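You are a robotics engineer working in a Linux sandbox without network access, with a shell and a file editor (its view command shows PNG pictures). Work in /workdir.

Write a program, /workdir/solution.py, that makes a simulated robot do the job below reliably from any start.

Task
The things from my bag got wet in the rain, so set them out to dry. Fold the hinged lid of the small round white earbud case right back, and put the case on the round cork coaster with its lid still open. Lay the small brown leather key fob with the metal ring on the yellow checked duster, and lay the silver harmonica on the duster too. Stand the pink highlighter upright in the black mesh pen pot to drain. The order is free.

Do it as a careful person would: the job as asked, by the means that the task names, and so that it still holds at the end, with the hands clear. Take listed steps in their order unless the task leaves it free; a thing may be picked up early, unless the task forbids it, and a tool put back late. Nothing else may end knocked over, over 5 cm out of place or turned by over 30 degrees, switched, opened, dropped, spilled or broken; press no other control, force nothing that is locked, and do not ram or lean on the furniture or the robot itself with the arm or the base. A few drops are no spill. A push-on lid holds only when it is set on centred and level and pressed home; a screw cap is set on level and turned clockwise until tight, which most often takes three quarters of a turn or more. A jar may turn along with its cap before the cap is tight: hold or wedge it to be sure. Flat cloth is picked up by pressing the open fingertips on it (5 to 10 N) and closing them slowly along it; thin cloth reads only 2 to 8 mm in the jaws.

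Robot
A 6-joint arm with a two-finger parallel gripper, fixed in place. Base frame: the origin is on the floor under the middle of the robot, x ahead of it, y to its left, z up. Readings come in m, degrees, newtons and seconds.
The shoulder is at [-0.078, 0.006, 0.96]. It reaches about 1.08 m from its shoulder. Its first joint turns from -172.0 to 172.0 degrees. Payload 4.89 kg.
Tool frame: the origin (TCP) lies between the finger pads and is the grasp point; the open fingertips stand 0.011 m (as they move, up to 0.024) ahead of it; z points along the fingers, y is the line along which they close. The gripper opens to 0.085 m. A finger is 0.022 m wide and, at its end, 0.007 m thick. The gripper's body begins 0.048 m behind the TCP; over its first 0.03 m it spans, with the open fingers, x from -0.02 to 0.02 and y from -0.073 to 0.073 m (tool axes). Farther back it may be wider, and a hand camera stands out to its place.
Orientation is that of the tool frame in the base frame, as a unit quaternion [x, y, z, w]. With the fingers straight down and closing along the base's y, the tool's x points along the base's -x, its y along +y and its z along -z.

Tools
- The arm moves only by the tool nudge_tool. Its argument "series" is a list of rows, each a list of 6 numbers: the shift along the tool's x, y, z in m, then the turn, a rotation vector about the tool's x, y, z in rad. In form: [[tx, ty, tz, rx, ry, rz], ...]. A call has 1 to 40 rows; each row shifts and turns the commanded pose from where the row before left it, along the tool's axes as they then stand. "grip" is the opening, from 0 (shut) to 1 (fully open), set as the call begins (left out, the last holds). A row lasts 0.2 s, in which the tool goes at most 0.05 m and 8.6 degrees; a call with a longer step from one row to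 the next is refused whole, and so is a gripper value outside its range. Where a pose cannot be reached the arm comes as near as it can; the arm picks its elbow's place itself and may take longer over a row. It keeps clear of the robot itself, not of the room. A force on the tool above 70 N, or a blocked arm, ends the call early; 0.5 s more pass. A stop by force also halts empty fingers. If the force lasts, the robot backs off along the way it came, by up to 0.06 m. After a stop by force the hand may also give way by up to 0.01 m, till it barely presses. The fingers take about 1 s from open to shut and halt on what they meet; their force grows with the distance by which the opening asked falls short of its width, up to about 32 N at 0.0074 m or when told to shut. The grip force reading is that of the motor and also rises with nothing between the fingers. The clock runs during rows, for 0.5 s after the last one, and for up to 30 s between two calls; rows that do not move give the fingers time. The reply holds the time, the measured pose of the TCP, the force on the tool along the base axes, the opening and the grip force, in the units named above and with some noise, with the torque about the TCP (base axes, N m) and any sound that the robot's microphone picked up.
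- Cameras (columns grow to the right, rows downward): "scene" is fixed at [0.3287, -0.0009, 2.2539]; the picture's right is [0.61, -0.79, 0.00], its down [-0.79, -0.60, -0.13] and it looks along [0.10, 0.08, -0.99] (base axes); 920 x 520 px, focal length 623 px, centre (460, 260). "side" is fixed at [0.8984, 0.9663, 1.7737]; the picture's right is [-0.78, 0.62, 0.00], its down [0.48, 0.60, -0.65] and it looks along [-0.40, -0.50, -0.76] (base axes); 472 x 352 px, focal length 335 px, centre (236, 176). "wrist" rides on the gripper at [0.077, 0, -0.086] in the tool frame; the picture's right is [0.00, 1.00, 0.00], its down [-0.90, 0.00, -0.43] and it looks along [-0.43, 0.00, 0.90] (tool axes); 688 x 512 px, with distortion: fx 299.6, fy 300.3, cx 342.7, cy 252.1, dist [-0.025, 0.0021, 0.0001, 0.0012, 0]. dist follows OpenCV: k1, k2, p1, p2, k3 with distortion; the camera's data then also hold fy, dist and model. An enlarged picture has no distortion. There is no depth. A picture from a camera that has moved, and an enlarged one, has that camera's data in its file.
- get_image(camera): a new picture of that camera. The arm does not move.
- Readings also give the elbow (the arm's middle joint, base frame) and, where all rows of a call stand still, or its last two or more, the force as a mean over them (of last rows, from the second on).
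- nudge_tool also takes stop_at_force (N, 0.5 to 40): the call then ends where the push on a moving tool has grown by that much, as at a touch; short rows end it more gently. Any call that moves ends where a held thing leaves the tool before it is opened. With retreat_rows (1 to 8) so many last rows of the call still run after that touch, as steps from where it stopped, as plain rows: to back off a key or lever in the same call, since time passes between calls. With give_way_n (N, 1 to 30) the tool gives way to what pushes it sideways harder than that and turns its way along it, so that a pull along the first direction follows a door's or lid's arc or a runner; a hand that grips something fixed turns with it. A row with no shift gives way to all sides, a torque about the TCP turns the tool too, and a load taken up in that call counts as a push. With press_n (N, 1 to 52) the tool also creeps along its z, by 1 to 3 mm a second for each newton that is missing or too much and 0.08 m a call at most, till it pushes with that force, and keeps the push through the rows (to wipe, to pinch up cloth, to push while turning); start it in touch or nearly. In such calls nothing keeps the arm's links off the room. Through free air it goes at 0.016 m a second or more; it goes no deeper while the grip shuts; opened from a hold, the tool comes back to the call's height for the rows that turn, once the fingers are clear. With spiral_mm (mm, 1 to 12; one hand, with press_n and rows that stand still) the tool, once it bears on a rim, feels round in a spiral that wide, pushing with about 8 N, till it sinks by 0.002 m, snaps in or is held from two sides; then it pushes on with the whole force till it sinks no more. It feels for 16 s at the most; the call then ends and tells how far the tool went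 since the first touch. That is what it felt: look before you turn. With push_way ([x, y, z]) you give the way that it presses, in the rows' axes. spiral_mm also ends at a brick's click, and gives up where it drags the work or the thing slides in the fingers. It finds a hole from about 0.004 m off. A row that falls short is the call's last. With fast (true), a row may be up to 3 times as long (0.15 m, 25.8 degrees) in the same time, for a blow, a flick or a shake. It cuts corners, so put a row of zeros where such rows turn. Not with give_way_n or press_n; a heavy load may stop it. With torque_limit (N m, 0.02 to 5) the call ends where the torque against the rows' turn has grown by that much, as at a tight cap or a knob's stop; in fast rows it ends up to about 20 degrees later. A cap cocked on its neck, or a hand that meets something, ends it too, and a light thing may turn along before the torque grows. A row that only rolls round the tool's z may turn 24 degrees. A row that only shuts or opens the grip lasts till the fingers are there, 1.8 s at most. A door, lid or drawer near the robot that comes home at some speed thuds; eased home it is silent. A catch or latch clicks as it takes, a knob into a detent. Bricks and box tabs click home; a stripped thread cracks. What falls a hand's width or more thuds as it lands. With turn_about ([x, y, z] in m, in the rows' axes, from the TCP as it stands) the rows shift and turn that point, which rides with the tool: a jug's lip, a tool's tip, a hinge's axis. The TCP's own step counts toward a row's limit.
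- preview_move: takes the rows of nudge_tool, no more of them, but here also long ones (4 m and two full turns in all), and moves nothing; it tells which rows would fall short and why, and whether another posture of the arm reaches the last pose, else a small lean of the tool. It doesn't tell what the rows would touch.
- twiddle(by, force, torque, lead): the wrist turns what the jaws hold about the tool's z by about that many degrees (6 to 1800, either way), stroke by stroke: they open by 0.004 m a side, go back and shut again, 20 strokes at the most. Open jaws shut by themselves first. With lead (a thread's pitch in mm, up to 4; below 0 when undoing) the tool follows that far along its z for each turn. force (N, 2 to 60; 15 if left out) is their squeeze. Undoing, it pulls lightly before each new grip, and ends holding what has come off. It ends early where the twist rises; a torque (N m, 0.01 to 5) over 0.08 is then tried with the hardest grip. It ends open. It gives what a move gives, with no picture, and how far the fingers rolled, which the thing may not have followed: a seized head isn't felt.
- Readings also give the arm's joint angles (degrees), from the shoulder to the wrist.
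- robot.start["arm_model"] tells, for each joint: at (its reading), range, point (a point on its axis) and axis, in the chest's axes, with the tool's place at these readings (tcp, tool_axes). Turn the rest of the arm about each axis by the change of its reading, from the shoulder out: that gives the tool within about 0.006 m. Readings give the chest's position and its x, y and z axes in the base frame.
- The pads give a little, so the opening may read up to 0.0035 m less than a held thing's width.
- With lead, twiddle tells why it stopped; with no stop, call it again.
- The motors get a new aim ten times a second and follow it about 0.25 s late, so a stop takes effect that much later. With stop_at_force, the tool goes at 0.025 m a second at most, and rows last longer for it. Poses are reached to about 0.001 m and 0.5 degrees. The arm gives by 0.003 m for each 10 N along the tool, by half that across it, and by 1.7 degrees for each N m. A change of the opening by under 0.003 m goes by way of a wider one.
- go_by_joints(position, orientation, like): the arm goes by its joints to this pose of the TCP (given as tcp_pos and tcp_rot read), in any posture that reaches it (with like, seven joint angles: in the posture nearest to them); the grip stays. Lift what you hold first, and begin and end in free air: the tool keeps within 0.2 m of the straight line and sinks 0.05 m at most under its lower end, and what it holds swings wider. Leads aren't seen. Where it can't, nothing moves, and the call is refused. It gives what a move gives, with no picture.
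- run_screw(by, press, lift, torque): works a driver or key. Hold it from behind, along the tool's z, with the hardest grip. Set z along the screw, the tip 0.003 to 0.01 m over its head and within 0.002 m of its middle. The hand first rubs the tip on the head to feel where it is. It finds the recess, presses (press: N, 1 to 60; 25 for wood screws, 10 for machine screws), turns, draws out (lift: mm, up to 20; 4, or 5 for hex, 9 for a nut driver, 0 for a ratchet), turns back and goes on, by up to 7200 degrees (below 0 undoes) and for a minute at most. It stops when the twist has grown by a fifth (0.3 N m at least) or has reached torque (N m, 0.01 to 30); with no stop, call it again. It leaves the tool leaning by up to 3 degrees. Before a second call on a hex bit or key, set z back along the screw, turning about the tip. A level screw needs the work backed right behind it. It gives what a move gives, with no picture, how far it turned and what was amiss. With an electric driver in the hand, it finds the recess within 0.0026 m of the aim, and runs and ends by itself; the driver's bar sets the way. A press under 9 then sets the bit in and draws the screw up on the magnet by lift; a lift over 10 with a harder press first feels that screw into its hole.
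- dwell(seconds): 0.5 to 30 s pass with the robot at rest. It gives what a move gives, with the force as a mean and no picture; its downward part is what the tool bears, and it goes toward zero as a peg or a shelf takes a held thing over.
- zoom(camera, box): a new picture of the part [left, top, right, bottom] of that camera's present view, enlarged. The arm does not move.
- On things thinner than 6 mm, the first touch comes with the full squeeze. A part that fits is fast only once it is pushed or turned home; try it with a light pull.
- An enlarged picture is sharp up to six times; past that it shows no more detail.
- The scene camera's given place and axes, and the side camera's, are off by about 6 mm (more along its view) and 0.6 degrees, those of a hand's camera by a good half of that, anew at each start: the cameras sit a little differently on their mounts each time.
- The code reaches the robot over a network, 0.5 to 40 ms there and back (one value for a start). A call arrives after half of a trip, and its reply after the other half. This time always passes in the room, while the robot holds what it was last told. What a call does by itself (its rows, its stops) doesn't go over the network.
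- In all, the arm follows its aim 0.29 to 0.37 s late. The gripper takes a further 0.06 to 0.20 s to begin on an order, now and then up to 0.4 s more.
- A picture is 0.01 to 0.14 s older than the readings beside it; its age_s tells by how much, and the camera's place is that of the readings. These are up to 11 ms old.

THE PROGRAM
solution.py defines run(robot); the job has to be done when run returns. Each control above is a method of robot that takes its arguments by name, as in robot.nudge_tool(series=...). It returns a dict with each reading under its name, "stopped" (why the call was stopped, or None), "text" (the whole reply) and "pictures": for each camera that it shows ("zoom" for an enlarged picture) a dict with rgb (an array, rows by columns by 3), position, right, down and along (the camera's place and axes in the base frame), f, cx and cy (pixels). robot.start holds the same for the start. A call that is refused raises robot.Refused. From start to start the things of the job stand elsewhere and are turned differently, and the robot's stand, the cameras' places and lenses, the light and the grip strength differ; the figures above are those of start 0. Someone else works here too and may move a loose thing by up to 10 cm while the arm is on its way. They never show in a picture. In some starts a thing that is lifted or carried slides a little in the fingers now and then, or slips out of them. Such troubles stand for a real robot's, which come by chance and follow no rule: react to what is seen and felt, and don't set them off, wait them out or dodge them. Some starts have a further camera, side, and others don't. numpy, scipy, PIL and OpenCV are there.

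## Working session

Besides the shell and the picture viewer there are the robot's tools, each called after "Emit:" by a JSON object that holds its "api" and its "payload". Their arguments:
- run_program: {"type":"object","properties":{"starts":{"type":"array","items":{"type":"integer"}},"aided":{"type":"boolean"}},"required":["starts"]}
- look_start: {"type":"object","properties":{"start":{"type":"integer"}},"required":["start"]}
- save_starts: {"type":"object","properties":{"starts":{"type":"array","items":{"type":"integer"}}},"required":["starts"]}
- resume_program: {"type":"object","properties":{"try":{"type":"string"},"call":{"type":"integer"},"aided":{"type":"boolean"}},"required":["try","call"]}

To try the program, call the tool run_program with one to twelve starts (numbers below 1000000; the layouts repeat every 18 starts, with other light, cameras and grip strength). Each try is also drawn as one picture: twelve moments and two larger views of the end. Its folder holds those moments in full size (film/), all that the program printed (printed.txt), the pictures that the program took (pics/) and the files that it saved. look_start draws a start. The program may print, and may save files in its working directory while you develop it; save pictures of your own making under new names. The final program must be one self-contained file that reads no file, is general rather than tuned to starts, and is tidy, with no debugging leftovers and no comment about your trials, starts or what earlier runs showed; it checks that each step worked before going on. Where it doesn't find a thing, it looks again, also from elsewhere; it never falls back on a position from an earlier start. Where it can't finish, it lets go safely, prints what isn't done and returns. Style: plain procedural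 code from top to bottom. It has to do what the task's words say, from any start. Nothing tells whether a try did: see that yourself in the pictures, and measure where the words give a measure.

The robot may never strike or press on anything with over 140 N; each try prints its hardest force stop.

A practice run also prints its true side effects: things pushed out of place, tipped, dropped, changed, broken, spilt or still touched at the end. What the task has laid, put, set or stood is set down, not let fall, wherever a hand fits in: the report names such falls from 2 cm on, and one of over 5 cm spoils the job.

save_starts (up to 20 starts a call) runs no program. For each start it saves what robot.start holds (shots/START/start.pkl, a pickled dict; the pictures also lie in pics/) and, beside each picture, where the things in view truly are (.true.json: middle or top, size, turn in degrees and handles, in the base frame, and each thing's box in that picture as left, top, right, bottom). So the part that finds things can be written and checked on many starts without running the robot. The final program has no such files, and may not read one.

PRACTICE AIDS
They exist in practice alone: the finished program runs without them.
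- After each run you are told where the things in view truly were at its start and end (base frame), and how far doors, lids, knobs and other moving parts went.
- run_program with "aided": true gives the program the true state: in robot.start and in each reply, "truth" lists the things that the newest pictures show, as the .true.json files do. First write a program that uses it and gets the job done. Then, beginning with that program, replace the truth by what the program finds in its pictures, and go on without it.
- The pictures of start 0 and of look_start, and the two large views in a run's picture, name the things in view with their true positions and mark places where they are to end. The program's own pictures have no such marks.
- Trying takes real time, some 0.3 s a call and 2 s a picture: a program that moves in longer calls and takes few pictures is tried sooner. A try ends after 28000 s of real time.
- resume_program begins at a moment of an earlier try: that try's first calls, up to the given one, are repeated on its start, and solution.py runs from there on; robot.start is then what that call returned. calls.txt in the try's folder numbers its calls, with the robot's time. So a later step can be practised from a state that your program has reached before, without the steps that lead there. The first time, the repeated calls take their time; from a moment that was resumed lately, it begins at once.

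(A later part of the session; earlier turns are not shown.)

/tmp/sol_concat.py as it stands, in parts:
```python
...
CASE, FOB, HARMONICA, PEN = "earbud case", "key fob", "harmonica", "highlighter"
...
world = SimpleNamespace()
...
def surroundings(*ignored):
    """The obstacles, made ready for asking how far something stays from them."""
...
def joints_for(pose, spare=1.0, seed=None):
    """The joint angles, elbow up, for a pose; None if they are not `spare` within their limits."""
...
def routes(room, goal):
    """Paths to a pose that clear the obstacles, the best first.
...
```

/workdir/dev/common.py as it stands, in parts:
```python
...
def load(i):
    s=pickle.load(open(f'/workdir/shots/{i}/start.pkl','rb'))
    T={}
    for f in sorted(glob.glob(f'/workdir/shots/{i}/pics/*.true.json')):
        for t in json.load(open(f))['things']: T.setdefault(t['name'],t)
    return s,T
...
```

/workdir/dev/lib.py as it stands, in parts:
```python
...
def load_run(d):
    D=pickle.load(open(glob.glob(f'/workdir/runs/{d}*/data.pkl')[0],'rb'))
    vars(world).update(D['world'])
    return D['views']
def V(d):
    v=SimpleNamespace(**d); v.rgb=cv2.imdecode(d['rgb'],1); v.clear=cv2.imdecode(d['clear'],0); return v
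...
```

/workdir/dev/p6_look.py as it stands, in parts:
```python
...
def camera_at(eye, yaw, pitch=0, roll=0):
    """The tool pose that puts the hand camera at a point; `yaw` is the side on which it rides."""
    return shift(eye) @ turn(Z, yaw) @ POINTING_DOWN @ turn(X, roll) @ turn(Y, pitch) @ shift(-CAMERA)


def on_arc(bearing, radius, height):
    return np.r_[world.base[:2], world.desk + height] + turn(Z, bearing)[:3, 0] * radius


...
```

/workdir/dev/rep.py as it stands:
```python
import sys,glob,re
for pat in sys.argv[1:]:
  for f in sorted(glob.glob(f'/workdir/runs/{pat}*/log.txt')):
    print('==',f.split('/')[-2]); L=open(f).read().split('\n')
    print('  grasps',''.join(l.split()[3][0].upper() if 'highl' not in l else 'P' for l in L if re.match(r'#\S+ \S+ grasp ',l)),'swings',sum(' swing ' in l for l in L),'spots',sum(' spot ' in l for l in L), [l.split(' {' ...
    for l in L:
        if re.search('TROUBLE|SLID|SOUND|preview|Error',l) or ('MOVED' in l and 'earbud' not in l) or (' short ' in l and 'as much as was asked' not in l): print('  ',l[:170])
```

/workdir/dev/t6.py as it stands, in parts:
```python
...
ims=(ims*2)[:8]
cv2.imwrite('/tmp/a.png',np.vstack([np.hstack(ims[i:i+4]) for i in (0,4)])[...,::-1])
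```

Emit:
{"api": "run_program", "payload": {"starts": [42,43,44,45,46,47], "aided": true}}

```text
start 42: the program ran to its end; ended at 815 s after 628 calls; force stops 0; side effects: none; picture: runs/017_start42/film.png
truly, at the start (base frame, m): earbud case lid middle [0.303, 0.755, 0.796], turned to 29.7 degrees (shut 0.0, open 105.0); earbud case middle [0.308, 0.752, 0.767], turned 65.0 degrees; coaster middle [0.41, 0.527, 0.753], turned 117.0 degrees; key fob middle [0.491, 0.916, 0.756], turned -32.0 degrees; duster middle [0.449, 0.275, 0.751], its own corners [[0.338, 0.155, 0.751], [0.553, 0.16, 0.753], [0.551, 0.379, 0.753], [0.336, 0.375, 0.752]], 100% lying open; harmonica middle [0.54, 0.66, 0.76], turned 0.0 degrees; highlighter middle [0.4, 0.63, 0.758], turned 0.0 degrees; pen pot middle [0.624, 0.572, 0.799], turned 167.0 degrees
truly, at the end (base frame, m): earbud case lid middle [0.433, 0.547, 0.799], turned to 105.0 degrees (shut 0.0, open 105.0); earbud case middle [0.412, 0.525, 0.77], turned -44.0 degrees; coaster middle [0.412, 0.528, 0.753], turned 117.0 degrees; key fob middle [0.429, 0.276, 0.754], turned 87.0 degrees; duster middle [0.449, 0.274, 0.751], its own corners [[0.339, 0.155, 0.751], [0.554, 0.16, 0.753], [0.551, 0.379, 0.753], [0.336, 0.375, 0.752]], 100% lying open; harmonica middle [0.49, 0.274, 0.761], turned -90.0 degrees; highlighter middle [0.629, 0.572, 0.815], turned 7.0 degrees; pen pot middle [0.624, 0.572, 0.799], turned 167.0 degrees; microphone fader middle [0.628, 0.438, 0.802], slid to 0.0 (shut 0.0, open 0.06); keyboard fader middle [0.628, 0.394, 0.802], slid to 0.0 (shut 0.0, open 0.06); computer fader middle [0.628, 0.35, 0.802], slid to 0.0 (shut 0.0, open 0.06); microphone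 gain knob middle [0.742, 0.438, 0.803], turned to -135.0 degrees (shut -135.0, open 135.0); main fader middle [0.628, 0.288, 0.802], slid to 0.0 (shut 0.0, open 0.06); memory stick middle [0.674, 0.675, 0.754], turned 20.0 degrees; keyboard gain knob middle [0.742, 0.394, 0.803], turned to -135.0 degrees (shut -135.0, open 135.0); microphone middle [0.82, 0.615, 0.865], turned -90.0 degrees
truly, parts that move: earbud case lid turns from 0 (shut) to 105 (open) degrees: 29.7 at the start, 28.9 to 105 on the way, 105 at the end; G5 piano key turns from 0 (shut) to 3 (open) degrees: -0 at the start, -0 to -0 on the way, -0 at the end; F5 piano key turns from 0 (shut) to 3 (open) degrees: -0 at the start, -0 to -0 on the way, -0 at the end; A5 piano key turns from 0 (shut) to 3 (open) degrees: -0 at the start, -0 to -0 on the way, -0 at the end; B5 piano key turns from 0 (shut) to 3 (open) degrees: -0 at the start, -0 to -0 on the way, -0 at the end; E5 piano key turns from 0 (shut) to 3 (open) degrees: -0 at the start, -0 to -0 on the way, -0 at the end; D5 piano key turns from 0 (shut) to 3 (open) degrees: -0 at the start, -0 to -0 on the way, -0 at the end; C6 piano key turns from 0 (shut) to 3 (open) degrees: -0 at the start, -0 to -0 on the way, -0 at the end

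start 43: the program ran to its end; ended at 9 s after 8 calls; force stops 0; side effects: none; picture: runs/017_start43/film.png
truly, at the start (base frame, m): earbud case lid middle [0.332, 0.757, 0.796], turned to 29.7 degrees (shut 0.0, open 105.0); earbud case middle [0.326, 0.756, 0.767], turned -84.0 degrees; coaster middle [0.471, 0.402, 0.753], turned 98.0 degrees; key fob middle [0.498, 0.831, 0.756], turned -47.0 degrees; duster middle [0.449, 0.225, 0.751], its own corners [[0.338, 0.105, 0.751], [0.553, 0.11, 0.753], [0.551, 0.329, 0.753], [0.336, 0.325, 0.752]], 100% lying open; harmonica middle [0.541, 0.542, 0.76], turned 52.0 degrees; highlighter middle [0.452, 0.595, 0.758], turned -109.0 degrees; pen pot middle [0.683, 0.511, 0.799], turned -74.0 degrees; main fader middle [0.628, 0.238, 0.802], slid to 0.0 (shut 0.0, open 0.06); computer fader middle [0.628, 0.3, 0.802], slid to 0.0 (shut 0.0, open 0.06); aa battery middle [0.602, 0.15, 0.757], turned 70.0 degrees; keyboard fader middle [0.628, 0.344, 0.802], slid to 0.0 (shut 0.0, open 0.06); aa battery middle [0.633, 0.138, 0.757], turned 95.0 degrees; microphone fader middle [0.628, 0.388, 0.802], slid to 0.0 (shut 0.0, open 0.06); right charger spring middle [0.645, 0.03, 0.771], slid to -0.0 (shut 0.0, open 0.004); crumpled paper middle [0.606, -0.013, 0.769], turned 0.0 degrees
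truly, at the end (base frame, m): earbud case lid middle [0.332, 0.757, 0.796], turned to 29.7 degrees (shut 0.0, open 105.0); earbud case middle [0.326, 0.756, 0.767], turned -84.0 degrees; coaster middle [0.471, 0.402, 0.753], turned 98.0 degrees; key fob middle [0.498, 0.831, 0.756], turned -47.0 degrees; duster middle [0.449, 0.225, 0.751], its own corners [[0.338, 0.105, 0.751], [0.553, 0.11, 0.753], [0.551, 0.329, 0.753], [0.336, 0.325, 0.752]], 100% lying open; harmonica middle [0.541, 0.542, 0.76], turned 52.0 degrees; highlighter middle [0.452, 0.595, 0.758], turned -109.0 degrees; pen pot middle [0.683, 0.511, 0.799], turned -74.0 degrees; main fader middle [0.628, 0.238, 0.802], slid to 0.0 (shut 0.0, open 0.06); computer fader middle [0.628, 0.3, 0.802], slid to 0.0 (shut 0.0, open 0.06); aa battery middle [0.602, 0.15, 0.757], turned 70.0 degrees; keyboard fader middle [0.628, 0.344, 0.802], slid to 0.0 (shut 0.0, open 0.06); aa battery middle [0.633, 0.138, 0.757], turned 95.0 degrees; microphone fader middle [0.628, 0.388, 0.802], slid to 0.0 (shut 0.0, open 0.06); right charger spring middle [0.645, 0.03, 0.771], slid to -0.0 (shut 0.0, open 0.004); crumpled paper middle [0.606, -0.013, 0.769], turned 0.0 degrees
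truly, parts that move: earbud case lid turns from 0 (shut) to 105 (open) degrees: 29.7 at the start, 29.7 to 29.7 on the way, 29.7 at the end; main fader slides from 0 (shut) to 60 (open) mm: 0 at the start, 0 to 0 on the way, 0 at the end; computer fader slides from 0 (shut) to 60 (open) mm: 0 at the start, 0 to 0 on the way, 0 at the end; keyboard fader slides from 0 (shut) to 60 (open) mm: 0 at the start, 0 to 0 on the way, 0 at the end; microphone fader slides from 0 (shut) to 60 (open) mm: 0 at the start, 0 to 0 on the way, 0 at the end; right charger spring slides from 0 (shut) to 4 (open) mm: -0 at the start, -0 to -0 on the way, -0 at the end
Not done: harmonica: not begun
Not done: key fob: not begun
Not done: highlighter: not begun
Not done: earbud case: not begun

start 44: the program ran to its end; ended at 1716 s after 1507 calls; force stops 0; side effects: none; picture: runs/017_start44/film.png
truly, at the start (base frame, m): earbud case lid middle [0.283, 0.933, 0.796], turned to 29.7 degrees (shut 0.0, open 105.0); earbud case middle [0.281, 0.927, 0.767], turned -23.0 degrees; coaster middle [0.417, 0.523, 0.753], turned 61.0 degrees; key fob middle [0.495, 0.905, 0.756], turned -89.0 degrees; duster middle [0.449, 0.275, 0.751], its own corners [[0.338, 0.155, 0.751], [0.553, 0.16, 0.753], [0.551, 0.379, 0.753], [0.336, 0.375, 0.752]], 100% lying open; harmonica middle [0.574, 0.631, 0.76], turned -9.0 degrees; highlighter middle [0.412, 0.629, 0.758], turned -3.0 degrees; pen pot middle [0.54, 0.5, 0.799], turned 0.0 degrees; computer fader middle [0.628, 0.35, 0.802], slid to 0.0 (shut 0.0, open 0.06); keyboard fader middle [0.628, 0.394, 0.802], slid to 0.0 (shut 0.0, open 0.06)
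truly, at the end (base frame, m): earbud case lid middle [0.46, 0.573, 0.762], turned to 105.0 degrees (shut 0.0, open 105.0); earbud case middle [0.432, 0.542, 0.772], turned -42.0 degrees; coaster middle [0.418, 0.523, 0.753], turned 61.0 degrees; key fob middle [0.449, 0.25, 0.754], turned 176.0 degrees; duster middle [0.449, 0.275, 0.751], its own corners [[0.338, 0.155, 0.751], [0.554, 0.16, 0.753], [0.551, 0.38, 0.753], [0.336, 0.375, 0.752]], 100% lying open; harmonica middle [0.46, 0.316, 0.761], turned -16.0 degrees; highlighter middle [0.539, 0.5, 0.815], turned 100.0 degrees; pen pot middle [0.54, 0.5, 0.799], turned 0.0 degrees; microphone fader middle [0.628, 0.438, 0.802], slid to 0.0 (shut 0.0, open 0.06); keyboard fader middle [0.628, 0.394, 0.802], slid to 0.0 (shut 0.0, open 0.06); computer fader middle [0.628, 0.35, 0.802], slid to 0.0 (shut 0.0, open 0.06); microphone gain knob middle [0.742, 0.438, 0.803], turned to -135.0 degrees (shut -135.0, open 135.0); memory stick middle [0.674, 0.675, 0.754], turned 20.0 degrees; keyboard gain knob middle [0.742, 0.394, 0.803], turned to -135.0 degrees (shut -135.0, open 135.0); microphone middle [0.82, 0.615, 0.865], turned -90.0 degrees; main fader middle [0.628, 0.288, 0.802], slid to 0.0 (shut 0.0, open 0.06)
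truly, parts that move: earbud case lid turns from 0 (shut) to 105 (open) degrees: 29.7 at the start, 7.9 to 105 on the way, 105 at the end; computer fader slides from 0 (shut) to 60 (open) mm: 0 at the start, 0 to 0 on the way, 0 at the end; keyboard fader slides from 0 (shut) to 60 (open) mm: 0 at the start, 0 to 0 on the way, 0 at the end; right arrow key slides from 0 (shut) to 4 (open) mm: -0 at the start, -0 to -0 on the way, -0 at the end; F5 piano key turns from 0 (shut) to 3 (open) degrees: -0 at the start, -0 to -0 on the way, -0 at the end; G5 piano key turns from 0 (shut) to 3 (open) degrees: -0 at the start, -0 to -0 on the way, -0 at the end; A5 piano key turns from 0 (shut) to 3 (open) degrees: -0 at the start, -0 to -0 on the way, -0 at the end; E5 piano key turns from 0 (shut) to 3 (open) degrees: -0 at the start, -0 to -0 on the way, -0 at the end
Not done: earbud case: it is not set in its place

start 45: the program ran to its end; ended at 599 s after 485 calls; force stops 0; side effects: none; picture: runs/017_start45/film.png
truly, at the start (base frame, m): earbud case lid middle [0.279, 0.919, 0.796], turned to 29.7 degrees (shut 0.0, open 105.0); earbud case middle [0.284, 0.916, 0.767], turned 61.0 degrees; coaster middle [0.422, 0.549, 0.753], turned -83.0 degrees; key fob middle [0.509, 0.861, 0.756], turned -154.0 degrees; duster middle [0.449, 0.275, 0.751], its own corners [[0.338, 0.155, 0.751], [0.553, 0.16, 0.753], [0.551, 0.379, 0.753], [0.336, 0.375, 0.752]], 100% lying open; harmonica middle [0.554, 0.672, 0.76], turned -150.0 degrees; highlighter middle [0.476, 0.441, 0.758], turned -158.0 degrees; pen pot middle [0.64, 0.561, 0.799], turned -137.0 degrees; crumpled paper middle [0.606, 0.037, 0.769], turned 0.0 degrees; main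 fader middle [0.628, 0.288, 0.802], slid to 0.0 (shut 0.0, open 0.06); aa battery middle [0.602, 0.2, 0.757], turned 70.0 degrees; aa battery middle [0.633, 0.188, 0.757], turned 95.0 degrees; battery charger middle [0.67, 0.1, 0.763], turned -90.0 degrees; tumbler middle [0.63, -0.04, 0.796], turned 0.0 degrees; computer fader middle [0.628, 0.35, 0.802], slid to 0.0 (shut 0.0, open 0.06); water jug middle [0.77, -0.08, 0.855], turned 90.0 degrees
truly, at the end (base frame, m): earbud case lid middle [0.424, 0.577, 0.799], turned to 105.0 degrees (shut 0.0, open 105.0); earbud case middle [0.422, 0.547, 0.77], turned -3.0 degrees; coaster middle [0.423, 0.549, 0.753], turned -83.0 degrees; key fob middle [0.457, 0.245, 0.754], turned -166.0 degrees; duster middle [0.449, 0.275, 0.751], its own corners [[0.338, 0.155, 0.751], [0.553, 0.16, 0.753], [0.551, 0.379, 0.753], [0.336, 0.375, 0.752]], 100% lying open; harmonica middle [0.463, 0.313, 0.761], turned 165.0 degrees; highlighter middle [0.64, 0.563, 0.815], turned 50.0 degrees; pen pot middle [0.64, 0.561, 0.799], turned -137.0 degrees; microphone fader middle [0.628, 0.438, 0.802], slid to 0.0 (shut 0.0, open 0.06); keyboard fader middle [0.628, 0.394, 0.802], slid to 0.0 (shut 0.0, open 0.06); computer fader middle [0.628, 0.35, 0.802], slid to 0.0 (shut 0.0, open 0.06); microphone gain knob middle [0.742, 0.438, 0.803], turned to -135.0 degrees (shut -135.0, open 135.0); memory stick middle [0.674, 0.675, 0.754], turned 20.0 degrees; main fader middle [0.628, 0.288, 0.802], slid to 0.0 (shut 0.0, open 0.06); keyboard gain knob middle [0.742, 0.394, 0.803], turned to -135.0 degrees (shut -135.0, open 135.0); microphone middle [0.82, 0.615, 0.865], turned -90.0 degrees
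truly, parts that move: earbud case lid turns from 0 (shut) to 105 (open) degrees: 29.7 at the start, 29.1 to 105 on the way, 105 at the end; main fader slides from 0 (shut) to 60 (open) mm: 0 at the start, 0 to 0 on the way, 0 at the end; computer fader slides from 0 (shut) to 60 (open) mm: 0 at the start, 0 to 0 on the way, 0 at the end; right arrow key slides from 0 (shut) to 4 (open) mm: -0 at the start, -0 to -0 on the way, -0 at the end; F5 piano key turns from 0 (shut) to 3 (open) degrees: -0 at the start, -0 to -0 on the way, -0 at the end; G5 piano key turns from 0 (shut) to 3 (open) degrees: -0 at the start, -0 to -0 on the way, -0 at the end; A5 piano key turns from 0 (shut) to 3 (open) degrees: -0 at the start, -0 to -0 on the way, -0 at the end; E5 piano key turns from 0 (shut) to 3 (open) degrees: -0 at the start, -0 to -0 on the way, -0 at the end

start 46: the program ran to its end; ended at 1036 s after 760 calls; force stops 0; side effects: none; picture: runs/017_start46/film.png
truly, at the start (base frame, m): earbud case lid middle [0.334, 0.726, 0.796], turned to 29.7 degrees (shut 0.0, open 105.0); earbud case middle [0.329, 0.729, 0.767], turned -119.0 degrees; coaster middle [0.354, 0.413, 0.753], turned 108.0 degrees; key fob middle [0.428, 0.736, 0.756], turned 100.0 degrees; duster middle [0.449, 0.225, 0.751], its own corners [[0.338, 0.105, 0.751], [0.553, 0.11, 0.753], [0.551, 0.329, 0.753], [0.336, 0.325, 0.752]], 100% lying open; harmonica middle [0.694, 0.534, 0.76], turned 166.0 degrees; highlighter middle [0.43, 0.548, 0.758], turned 19.0 degrees; pen pot middle [0.518, 0.443, 0.799], turned 178.0 degrees
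truly, at the end (base frame, m): earbud case lid middle [0.345, 0.389, 0.799], turned to 105.0 degrees (shut 0.0, open 105.0); earbud case middle [0.359, 0.417, 0.77], turned 155.0 degrees; coaster middle [0.356, 0.415, 0.753], turned 107.0 degrees; key fob middle [0.46, 0.197, 0.754], turned -165.0 degrees; duster middle [0.449, 0.225, 0.751], its own corners [[0.339, 0.105, 0.751], [0.554, 0.11, 0.753], [0.55, 0.33, 0.753], [0.336, 0.325, 0.752]], 100% lying open; harmonica middle [0.467, 0.263, 0.761], turned 150.0 degrees; highlighter middle [0.517, 0.446, 0.815], turned 91.0 degrees; pen pot middle [0.518, 0.443, 0.799], turned 178.0 degrees; microphone fader middle [0.628, 0.388, 0.802], slid to 0.0 (shut 0.0, open 0.06); keyboard fader middle [0.628, 0.344, 0.802], slid to 0.0 (shut 0.0, open 0.06); computer fader middle [0.628, 0.3, 0.802], slid to 0.0 (shut 0.0, open 0.06); main fader middle [0.628, 0.238, 0.802], slid to 0.0 (shut 0.0, open 0.06); microphone gain knob middle [0.742, 0.388, 0.803], turned to -135.0 degrees (shut -135.0, open 135.0); keyboard gain knob middle [0.742, 0.344, 0.803], turned to -135.0 degrees (shut -135.0, open 135.0); mixer middle [0.72, 0.31, 0.772], turned -90.0 degrees; computer gain knob middle [0.742, 0.3, 0.803], turned to -135.0 degrees (shut -135.0, open 135.0)
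truly, parts that move: earbud case lid turns from 0 (shut) to 105 (open) degrees: 29.7 at the start, 28.2 to 105 on the way, 105 at the end; G5 piano key turns from 0 (shut) to 3 (open) degrees: -0 at the start, -0 to -0 on the way, -0 at the end; F5 piano key turns from 0 (shut) to 3 (open) degrees: -0 at the start, -0 to -0 on the way, -0 at the end; A5 piano key turns from 0 (shut) to 3 (open) degrees: -0 at the start, -0 to -0 on the way, -0 at the end; E5 piano key turns from 0 (shut) to 3 (open) degrees: -0 at the start, -0 to -0 on the way, -0 at the end; B5 piano key turns from 0 (shut) to 3 (open) degrees: -0 at the start, -0 to -0 on the way, -0 at the end; D5 piano key turns from 0 (shut) to 3 (open) degrees: -0 at the start, -0 to -0 on the way, -0 at the end; F sharp 5 piano key turns from 0 (shut) to 3 (open) degrees: -0 at the start, -0 to -0 on the way, -0 at the end

start 47: the program ran to its end; ended at 589 s after 490 calls; force stops 0; side effects: none; picture: runs/017_start47/film.png
truly, at the start (base frame, m): earbud case lid middle [0.326, 0.814, 0.796], turned to 29.7 degrees (shut 0.0, open 105.0); earbud case middle [0.324, 0.808, 0.767], turned -23.0 degrees; coaster middle [0.38, 0.439, 0.753], turned 150.0 degrees; key fob middle [0.307, 0.653, 0.756], turned 28.0 degrees; duster middle [0.449, 0.175, 0.751], its own corners [[0.338, 0.055, 0.751], [0.553, 0.06, 0.753], [0.551, 0.279, 0.753], [0.336, 0.275, 0.752]], 100% lying open; harmonica middle [0.665, 0.448, 0.76], turned 166.0 degrees; highlighter middle [0.387, 0.546, 0.758], turned 17.0 degrees; pen pot middle [0.553, 0.465, 0.799], turned -4.0 degrees
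truly, at the end (base frame, m): earbud case lid middle [0.382, 0.468, 0.799], turned to 104.8 degrees (shut 0.0, open 105.0); earbud case middle [0.382, 0.437, 0.77], turned -1.0 degrees; coaster middle [0.381, 0.439, 0.753], turned 150.0 degrees; key fob middle [0.473, 0.161, 0.754], turned -118.0 degrees; duster middle [0.449, 0.175, 0.751], its own corners [[0.338, 0.055, 0.751], [0.554, 0.06, 0.753], [0.551, 0.28, 0.753], [0.336, 0.275, 0.752]], 100% lying open; harmonica middle [0.449, 0.215, 0.761], turned 180.0 degrees; highlighter middle [0.565, 0.469, 0.813], turned 19.0 degrees; pen pot middle [0.553, 0.465, 0.799], turned -3.0 degrees; microphone fader middle [0.628, 0.338, 0.802], slid to 0.0 (shut 0.0, open 0.06); keyboard fader middle [0.628, 0.294, 0.802], slid to 0.0 (shut 0.0, open 0.06); computer fader middle [0.628, 0.25, 0.802], slid to 0.0 (shut 0.0, open 0.06); main fader middle [0.628, 0.188, 0.802], slid to 0.0 (shut 0.0, open 0.06); microphone gain knob middle [0.742, 0.338, 0.803], turned to -135.0 degrees (shut -135.0, open 135.0); memory stick middle [0.674, 0.575, 0.754], turned 20.0 degrees; keyboard gain knob middle [0.742, 0.294, 0.803], turned to -135.0 degrees (shut -135.0, open 135.0); mixer middle [0.72, 0.26, 0.772], turned -90.0 degrees
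truly, parts that move: earbud case lid turns from 0 (shut) to 105 (open) degrees: 29.7 at the start, 29 to 104.8 on the way, 104.8 at the end; G5 piano key turns from 0 (shut) to 3 (open) degrees: -0 at the start, -0 to -0 on the way, -0 at the end; A5 piano key turns from 0 (shut) to 3 (open) degrees: -0 at the start, -0 to -0 on the way, -0 at the end; F5 piano key turns from 0 (shut) to 3 (open) degrees: -0 at the start, -0 to -0 on the way, -0 at the end; B5 piano key turns from 0 (shut) to 3 (open) degrees: -0 at the start, -0 to -0 on the way, -0 at the end; E5 piano key turns from 0 (shut) to 3 (open) degrees: -0 at the start, -0 to -0 on the way, -0 at the end; C6 piano key turns from 0 (shut) to 3 (open) degrees: -0 at the start, -0 to -0 on the way, -0 at the end; G sharp 5 piano key turns from 0 (shut) to 3 (open) degrees: -0 at the start, -0 to -0 on the way, -0 at the end
```

```bash
cd /workdir/dev && python3 rep.py 017
```

```text
== 017_start42
  grasps HHHKPEEEEE swings 1 spots 21 ['#628 815s cpu 174.1 undone']
   #183 220s TROUBLE harmonica the harmonica did not come up with the hand
   #215 261s TROUBLE harmonica the harmonica did not come up with the hand
   #317 413s SOUND heard: thud
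   #317 413s short stopped in row 11: the held thing left the tool; the commanded pose is now the measured one True 0.001587 0.2391 [0.7, 0.3, -0.4] ['heard: thud']
   #317 413s TROUBLE highlighter the highlighter slipped out of the fingers
== 017_start43
  grasps  swings 0 spots 0 ['#8 9s cpu 0.659 undone']
   #0 0s TROUBLE outside Traceback (most recent call last):
       raise RuntimeError("there is no clear way for the arm")
   RuntimeError: there is no clear way for the arm
   #2 2s TROUBLE outside Traceback (most recent call last):
       raise RuntimeError("there is no clear way for the arm")
   RuntimeError: there is no clear way for the arm
   #4 4s TROUBLE outside Traceback (most recent call last):
       raise RuntimeError("there is no clear way for the arm")
   RuntimeError: there is no clear way for the arm
   #6 7s TROUBLE outside Traceback (most recent call last):
       raise RuntimeError("there is no clear way for the arm")
   RuntimeError: there is no clear way for the arm
== 017_start44
  grasps HKPEEEH swings 1 spots 25 ['#1507 1716s cpu 524.1 undone']
   #179 211s MOVED harmonica [0.574, 0.631, 0.76] -9 [0.56, 0.568, 0.76] -9 0 last seen 178 tcp [0.5922,0.627,0.8495]
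   #180 211s TROUBLE harmonica the harmonica is no longer where it was seen
   #216 247s TROUBLE harmonica there is no room to grip the harmonica
   #239 270s TROUBLE harmonica there is no room to grip the harmonica
   #262 293s TROUBLE harmonica there is no room to grip the harmonica
   #361 442s sits earbud case 0.68 tilt 18.7 slide 0.006829 SLID ERR [0.4,2.6,-3.1] 2.5 tilt 10 lid 10.1
   #369 456s sits earbud case 0.6622 tilt 17.55 slide 0.03843 SLID ERR [2.4,11.0,-11.1] -2.4 tilt 21 lid 10.3
   #481 603s TROUBLE earbud case there is no room to grip the earbud case
   #507 631s TROUBLE earbud case there is no room to grip the earbud case
   #533 670s TROUBLE earbud case there is no room to grip the earbud case
   #559 700s TROUBLE earbud case there is no room to grip the earbud case
   #672 831s TROUBLE harmonica there is no room to grip the harmonica
   #695 855s TROUBLE harmonica there is no room to grip the harmonica
   #718 880s TROUBLE harmonica there is no room to grip the harmonica
   #741 905s TROUBLE harmonica there is no room to grip the harmonica
   #824 977s TROUBLE earbud case there is no room to grip the earbud case
   #850 1010s TROUBLE earbud case there is no room to grip the earbud case
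   #876 1043s TROUBLE earbud case there is no room to grip the earbud case
   #902 1074s TROUBLE earbud case there is no room to grip the earbud case
   #1015 1207s TROUBLE harmonica there is no room to grip the harmonica
   #1038 1232s TROUBLE harmonica there is no room to grip the harmonica
   #1152 1344s TROUBLE earbud case there is no room to grip the earbud case
   #1178 1372s TROUBLE earbud case there is no room to grip the earbud case
   #1204 1400s TROUBLE earbud case there is no room to grip the earbud case
   #1230 1428s TROUBLE earbud case there is no room to grip the earbud case
   #1403 1600s TROUBLE earbud case there is no room to grip the earbud case
   #1429 1629s TROUBLE earbud case there is no room to grip the earbud case
   #1455 1659s TROUBLE earbud case there is no room to grip the earbud case
   #1481 1688s TROUBLE earbud case there is no room to grip the earbud case
== 017_start45
  grasps HKPEEE swings 1 spots 20 ['#485 599s cpu 125 undone']
== 017_start46
  grasps HKPPEEEEEEEEE swings 1 spots 20 ['#760 1036s cpu 245.4 undone']
   #242 301s MOVED highlighter [0.43, 0.548, 0.758] 19 [0.502, 0.499, 0.758] 17 72 last seen 241 tcp [0.3885,0.5341,0.8461]
   #244 302s TROUBLE highlighter the highlighter is no longer where it was seen
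   #308 375s sits highlighter 0.6378 tilt 4.306 slide 0.008413 SLID ERR [-0.2,-0.2,0.8] 135.0 tilt 90
== 017_start47
  grasps HKPEEE swings 1 spots 20 ['#490 589s cpu 123.8 undone']
   #251 306s sits highlighter 0.6963 tilt 7.861 slide 0.007052 SLID ERR [0.1,-0.6,-0.9] -158.4 tilt 90
   #254 309s sits highlighter 0.667 tilt 1.058 slide 0.007539 SLID ERR [-3.7,-1.6,5.9] -159.4 tilt 82
   #257 312s sits highlighter 0.6725 tilt 0.9254 slide 0.006579 SLID ERR [1.5,0.5,0.2] 26.3 tilt 83
   #263 322s MOVED highlighter [0.55, 0.464, 0.815] 18 [0.565, 0.469, 0.813] 19 68 last seen 262 tcp [0.5385,0.4614,0.8615]
```

```bash
cd /workdir/dev && cat > t9.py <<'E'
from lib import *
load_run('017_start43'); print(world.tcp,world.joints,world.base)
for s in range(18):
    S=pickle.load(open(f'../shots/{s}/start.pkl','rb')); print(s,S['tcp_pos'],S['joint angles'],S['chest position'])
room=surroundings(); g=camera_at(on_arc(90,.62,.5),180,10,-20); print(joints_for(g,0))
for p in routes(room,g):
    j=world.joints
    for k,q in enumerate(p):
        j2=joints_for(q,0,j)
        if j2 is None: print('fail',k,len(p),j,q[:3,3]); break
        j=j2
E
python3 t9.py; grep -vE "spot|duster" ../runs/017_start42/log.txt | sed -n '8,26p' | sed 's/: the force on the tool.*got//' | cut -c1-210
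```

```text
[[-1.      0.      0.002   0.4128]
 [ 0.      1.      0.      0.1842]
 [-0.002   0.     -1.      1.0946]
 [ 0.      0.      0.      1.    ]] [  7.9 -15.9   0.  110.6  94.8  90.    7.9] [ 0.0599 -0.0001  0.9599]
0 [-0.0531, 0.5042, 1.0708] [87.6, 1.9, 0.0, 98.7, 100.6, 90.0, 87.6] [-0.0001, 0.0001, 0.9601]
1 [0.2595, 0.4986, 1.1055] [53.7, 4.0, 0.0, 91.3, 95.3, 90.0, 53.7] [0.0001, -0.0001, 0.9598]
2 [0.5834, 0.1938, 1.0784] [6.4, 7.4, 0.0, 91.6, 98.9, 90.0, 6.4] [-0.0, 0.0, 0.96]
3 [0.1971, 0.5483, 1.0886] [62.3, 8.2, 0.0, 89.2, 97.4, 90.0, 62.3] [0.0, -0.0002, 0.96]
4 [0.3617, 0.388, 1.0956] [36.3, -2.2, 0.0, 99.1, 96.9, 90.0, 36.3] [-0.0001, -0.0001, 0.9601]
5 [0.0104, 0.5603, 1.1455] [81.3, 7.3, 0.0, 81.8, 89.2, 90.0, 81.3] [0.0, 0.0002, 0.96]
6 [0.3693, 0.4055, 1.0751] [37.4, 0.8, 0.0, 99.1, 100.0, 90.0, 37.4] [-0.0002, -0.0001, 0.9599]
7 [0.2243, 0.4382, 1.1376] [52.8, -5.9, 0.0, 96.3, 90.5, 90.0, 52.8] [0.0, -0.0, 0.9598]
8 [0.035, 0.5629, 1.1523] [78.8, 7.5, 0.0, 80.6, 88.1, 90.0, 78.8] [-0.0001, -0.0001, 0.96]
9 [0.0787, 0.5334, 1.1601] [73.4, 3.4, 0.0, 84.0, 87.4, 90.0, 73.4] [-0.0002, 0.0002, 0.9602]
10 [0.5517, 0.078, 1.1314] [-6.7, -1.7, 0.0, 93.4, 91.8, 89.9, -6.6] [0.0, -0.0001, 0.9602]
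11 [0.2531, 0.5886, 1.0837] [59.3, 15.7, 0.0, 80.6, 96.3, 90.0, 59.3] [-0.0, 0.0001, 0.9601]
12 [0.209, 0.5124, 1.1681] [59.2, 3.4, 0.0, 82.8, 86.2, 90.0, 59.2] [-0.0001, 0.0002, 0.9601]
13 [0.2767, 0.4504, 1.1421] [48.8, -1.4, 0.0, 91.5, 90.1, 90.0, 48.7] [-0.0001, 0.0001, 0.9599]
14 [-0.0167, 0.49, 1.0893] [83.2, -1.5, 0.0, 99.3, 97.9, 90.0, 83.2] [0.0001, 0.0001, 0.96]
15 [0.379, 0.4094, 1.0798] [37.1, 2.0, 0.0, 97.3, 99.2, 90.0, 37.1] [0.0001, -0.0, 0.9602]
16 [0.6183, 0.1319, 1.144] [-0.2, 8.9, 0.0, 80.2, 89.1, 90.0, -0.2] [0.0001, -0.0001, 0.96]
17 [0.5544, 0.0772, 1.0689] [-6.7, -0.4, 0.0, 101.3, 100.8, 90.0, -6.6] [-0.0001, 0.0, 0.96]
[ 66.4609  10.4786   0.      82.5841 107.5789  72.9193  66.8794]
fail 0 28 [  7.9 -15.9   0.  110.6  94.8  90.    7.9] [0.4128 0.1842 1.0946]
fail 0 28 [  7.9 -15.9   0.  110.6  94.8  90.    7.9] [0.4128 0.1842 1.0946]
fail 0 28 [  7.9 -15.9   0.  110.6  94.8  90.    7.9] [0.4128 0.1842 1.0946]
fail 0 28 [  7.9 -15.9   0.  110.6  94.8  90.    7.9] [0.4128 0.1842 1.0946]
#175 205s fit harmonica [0.5412,0.6611,0.7603] -0.3176 lean 0 lid 0 around 0.34 score 0.71 colour 0.68 ERR [1.2,1.1,0.3] -0.3 tilt 0
#175 205s grasp harmonica 1.923 [0.5172,0.6612,0.7777] z [0.0,0.0,-1.0] x [-1.0,0.0055,0.0] y [0.0055,1.0,0.0] [45.8,54.8,0.0,63.4,118.2,90.0,46.1] 0.02771
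#178 211s fit harmonica [0.5426,0.6607,0.7603] -0.1613 lean 0 lid 0 around 0.36 score 0.71 colour 0.73 ERR [2.6,0.7,0.3] -0.2 tilt 0
#180 215s fit harmonica [0.5481,0.6608,0.7603] -0.07979 lean 0 lid 0 around 0.29 score 0.79 colour 0.73 ERR [8.1,0.8,0.3] -0.1 tilt 0
#182 219s width 0.0279
#183 220s TROUBLE harmonica the harmonica did not come up with the hand
#207 246s fit harmonica [0.5426,0.6605,0.7607] -3.381 lean 0 lid 0 around 0.32 score 0.71 colour 0.67 ERR [1.6,0.5,0.7] -0.4 tilt 0
#207 246s grasp harmonica 2.286 [0.5306,0.6612,0.7781] z [0.0,0.0,-1.0] x [-0.9983,0.059,0.0] y [0.059,0.9983,0.0] [45.1,55.8,0.0,61.3,117.1,90.0,48.5] 0.01287
#210 253s fit harmonica [0.5436,0.6602,0.7607] -3.281 lean 0 lid 0 around 0.26 score 0.74 colour 0.71 ERR [2.6,0.2,0.7] -0.3 tilt 0
#212 257s fit harmonica [0.5435,0.6602,0.7607] -3.322 lean 0 lid 0 around 0.30 score 0.67 colour 0.70 ERR [2.5,0.2,0.7] -0.3 tilt 0
#214 260s width 0.0276
#215 261s TROUBLE harmonica the harmonica did not come up with the hand
#239 288s fit harmonica [0.5405,0.6593,0.7603] 176.8 lean 0 lid 0 around 0.30 score 0.72 colour 0.66 ERR [1.5,1.3,0.3] 179.8 tilt 0
#239 288s grasp harmonica 2.277 [0.5285,0.66,0.7777] z [-0.0,-0.0,-1.0] x [0.9985,-0.055,0.0] y [-0.055,-0.9985,0.0] [45.1,55.5,0.0,61.9,117.5,90.0,-131.7] 0.01494
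#242 298s fit harmonica [0.5394,0.6589,0.7603] 177.3 lean 0 lid 0 around 0.34 score 0.78 colour 0.67 ERR [0.4,0.9,0.3] -179.7 tilt 0
#244 303s fit harmonica [0.5382,0.6594,0.7603] 176.9 lean 0 lid 0 around 0.34 score 0.71 colour 0.56 ERR [-0.8,1.4,0.3] 179.9 tilt 0
#246 306s width 0.0277
#247 307s place harmonica 3.75 [0.4912,0.2848,0.7801] z [0.0,0.0,-1.0] x [0.0004,-1.0,0.0] [18.4,24.8,0.0,121.0,145.7,90.0,-71.6]
#253 316s short stopped in row 3 True 0.02012 0.4255 [0.4, 0.2, 1.7] []
```

```bash
cd /workdir/dev && cat > t9.py <<'E'
from lib import *
D=load_run('017_start42'); print(world.arm['range'])
ims=[]
for d in D:
    if d['call'] in (180,212,244,250,251,252,254,256,312,313,314,315,316):
        v=V(d); im=cv2.resize(v.rgb,(320,240)); cv2.putText(im,'%d %.4f'%(d['call'],d['width']),(3,14),0,.5,(0,255,255),1); ims.append(im); t=d['truth'][HARMONICA if d['call']<300 else PEN]; print(d['call'],t['centre'],t['tilt'],d['tcp'][:3,3])
ims+=[ims[0]*0]*(-len(ims)%4)
cv2.imwrite('/tmp/a.png',np.vstack([np.hstack(ims[i:i+4]) for i in range(0,len(ims),4)])[...,::-1])
E
python3 t9.py; grep -vE "spot|duster" ../runs/017_start42/log.txt | sed -n '27,30p;41,56p' | sed 's/: the force on the tool.*got//' | cut -c1-170
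```

```text
[[-170.0, 170.0], [-95.0, 112.0], [0.0, 0.0], [2.0, 164.0], [-66.0, 273.0], [-170.0, 170.0], [-175.0, 175.0]]
180 [0.54, 0.66, 0.76] 0 [0.5188 0.6601 0.7776]
212 [0.541, 0.66, 0.76] 0 [0.5332 0.6609 0.7784]
244 [0.539, 0.658, 0.76] 0 [0.5285 0.659  0.778 ]
250 [0.488, 0.273, 0.781] 6 [0.4881 0.2843 0.8037]
252 [0.49, 0.274, 0.766] 6 [0.4902 0.2849 0.7885]
254 [0.49, 0.274, 0.766] 5 [0.4903 0.2851 0.7882]
312 [0.398, 0.63, 0.777] 0 [0.4426 0.6292 0.7961]
315 [0.628, 0.572, 0.936] 94 [0.6063 0.5719 0.9811]
316 [0.628, 0.572, 0.936] 94 [0.6063 0.5719 0.9811]
#253 316s down True 0.007 0.0277
#254 316s inhand down 0.0277 ERR [0.3,1.4,4.5] 179.9 tilt 5
#270 331s fit harmonica [0.4924,0.2741,0.7612] 90.07 lean 0 lid 0 around 0.00 score 0.73 colour 0.68 ERR [2.4,0.1,0.2] -179.9 tilt 0
#270 331s grasp key fob 2.613 [0.4965,0.9234,0.775] z [0.2822,0.4658,-0.8387] x [-0.4346,-0.7173,-0.5446] y [-0.8553,0.5182,0.0] [56.9,80.5,0.0,25.3,138.8,89.0,-1.6] 0.01
#302 384s grasp highlighter 1.399 [0.4423,0.6297,0.7776] z [-0.5736,-0.0005,-0.8192] x [-0.8192,-0.0007,0.5736] y [-0.0009,1.0,0.0] [41.0,58.1,0.0,56.3,86.5,67.9,35.4] 0.
#305 392s fit highlighter [0.4005,0.6297,0.7588] -0.04079 lean 0 lid 0 around 0.01 score 0.73 colour 0.62 ERR [0.5,-0.3,0.8] -0.0 tilt 0
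#306 397s short stopped in row 20 True 0.005133 0.3222 [0.2, 0.6, 1.2] []
#306 397s touch True -0.001578 1.758e-05
#308 398s fit highlighter [0.4006,0.6299,0.7588] -0.03233 lean 0 lid 0 around 0.01 score 0.75 colour 0.54 ERR [0.6,-0.1,0.8] -0.0 tilt 0
#310 401s width 0.0169
#312 403s sits highlighter 0.7189 tilt 1.686 slide 0.000837  ERR [1.0,-0.6,0.6] 1.0 tilt 0
#312 403s place highlighter 0.7583 [0.6051,0.5712,0.8596] z [0.82,0.0022,-0.5723] x [-0.5723,0.0032,-0.82] [47.2,50.9,0.0,88.9,184.2,126.9,31.8]
#315 409s sits highlighter 0.7213 tilt 5.574 slide 0.003208  ERR [-3.3,-0.0,1.4] -112.3 tilt 94
#316 409s fit pen pot [0.6259,0.5734,0.75] -4.785 lean 0 lid 0 around 0.37 score 0.68 colour 0.00 ERR [1.9,1.4,0.0] -0.0 tilt 0
#317 413s SOUND heard: thud
#317 413s short stopped in row 11: the held thing left the tool; the commanded pose is now the measured one True 0.001587 0.2391 [0.7, 0.3, -0.4] ['heard: thud']
#317 413s TROUBLE highlighter the highlighter slipped out of the fingers
#332 426s fit pen pot [0.6235,0.5716,0.75] -1.405 lean 0 lid 0 around 0.14 score 0.70 colour 0.77 ERR [-0.5,-0.4,0.0] -0.0 tilt 0
#344 434s pink 502
#344 434s grasp earbud case 1.005 [0.3091,0.7516,0.7845] z [0.0,0.0,-1.0] x [-0.9045,0.4264,0.0] y [0.4264,0.9045,0.0] [61.9,52.7,0.0,66.4,119.2,90.0,87.2] 0.03
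```

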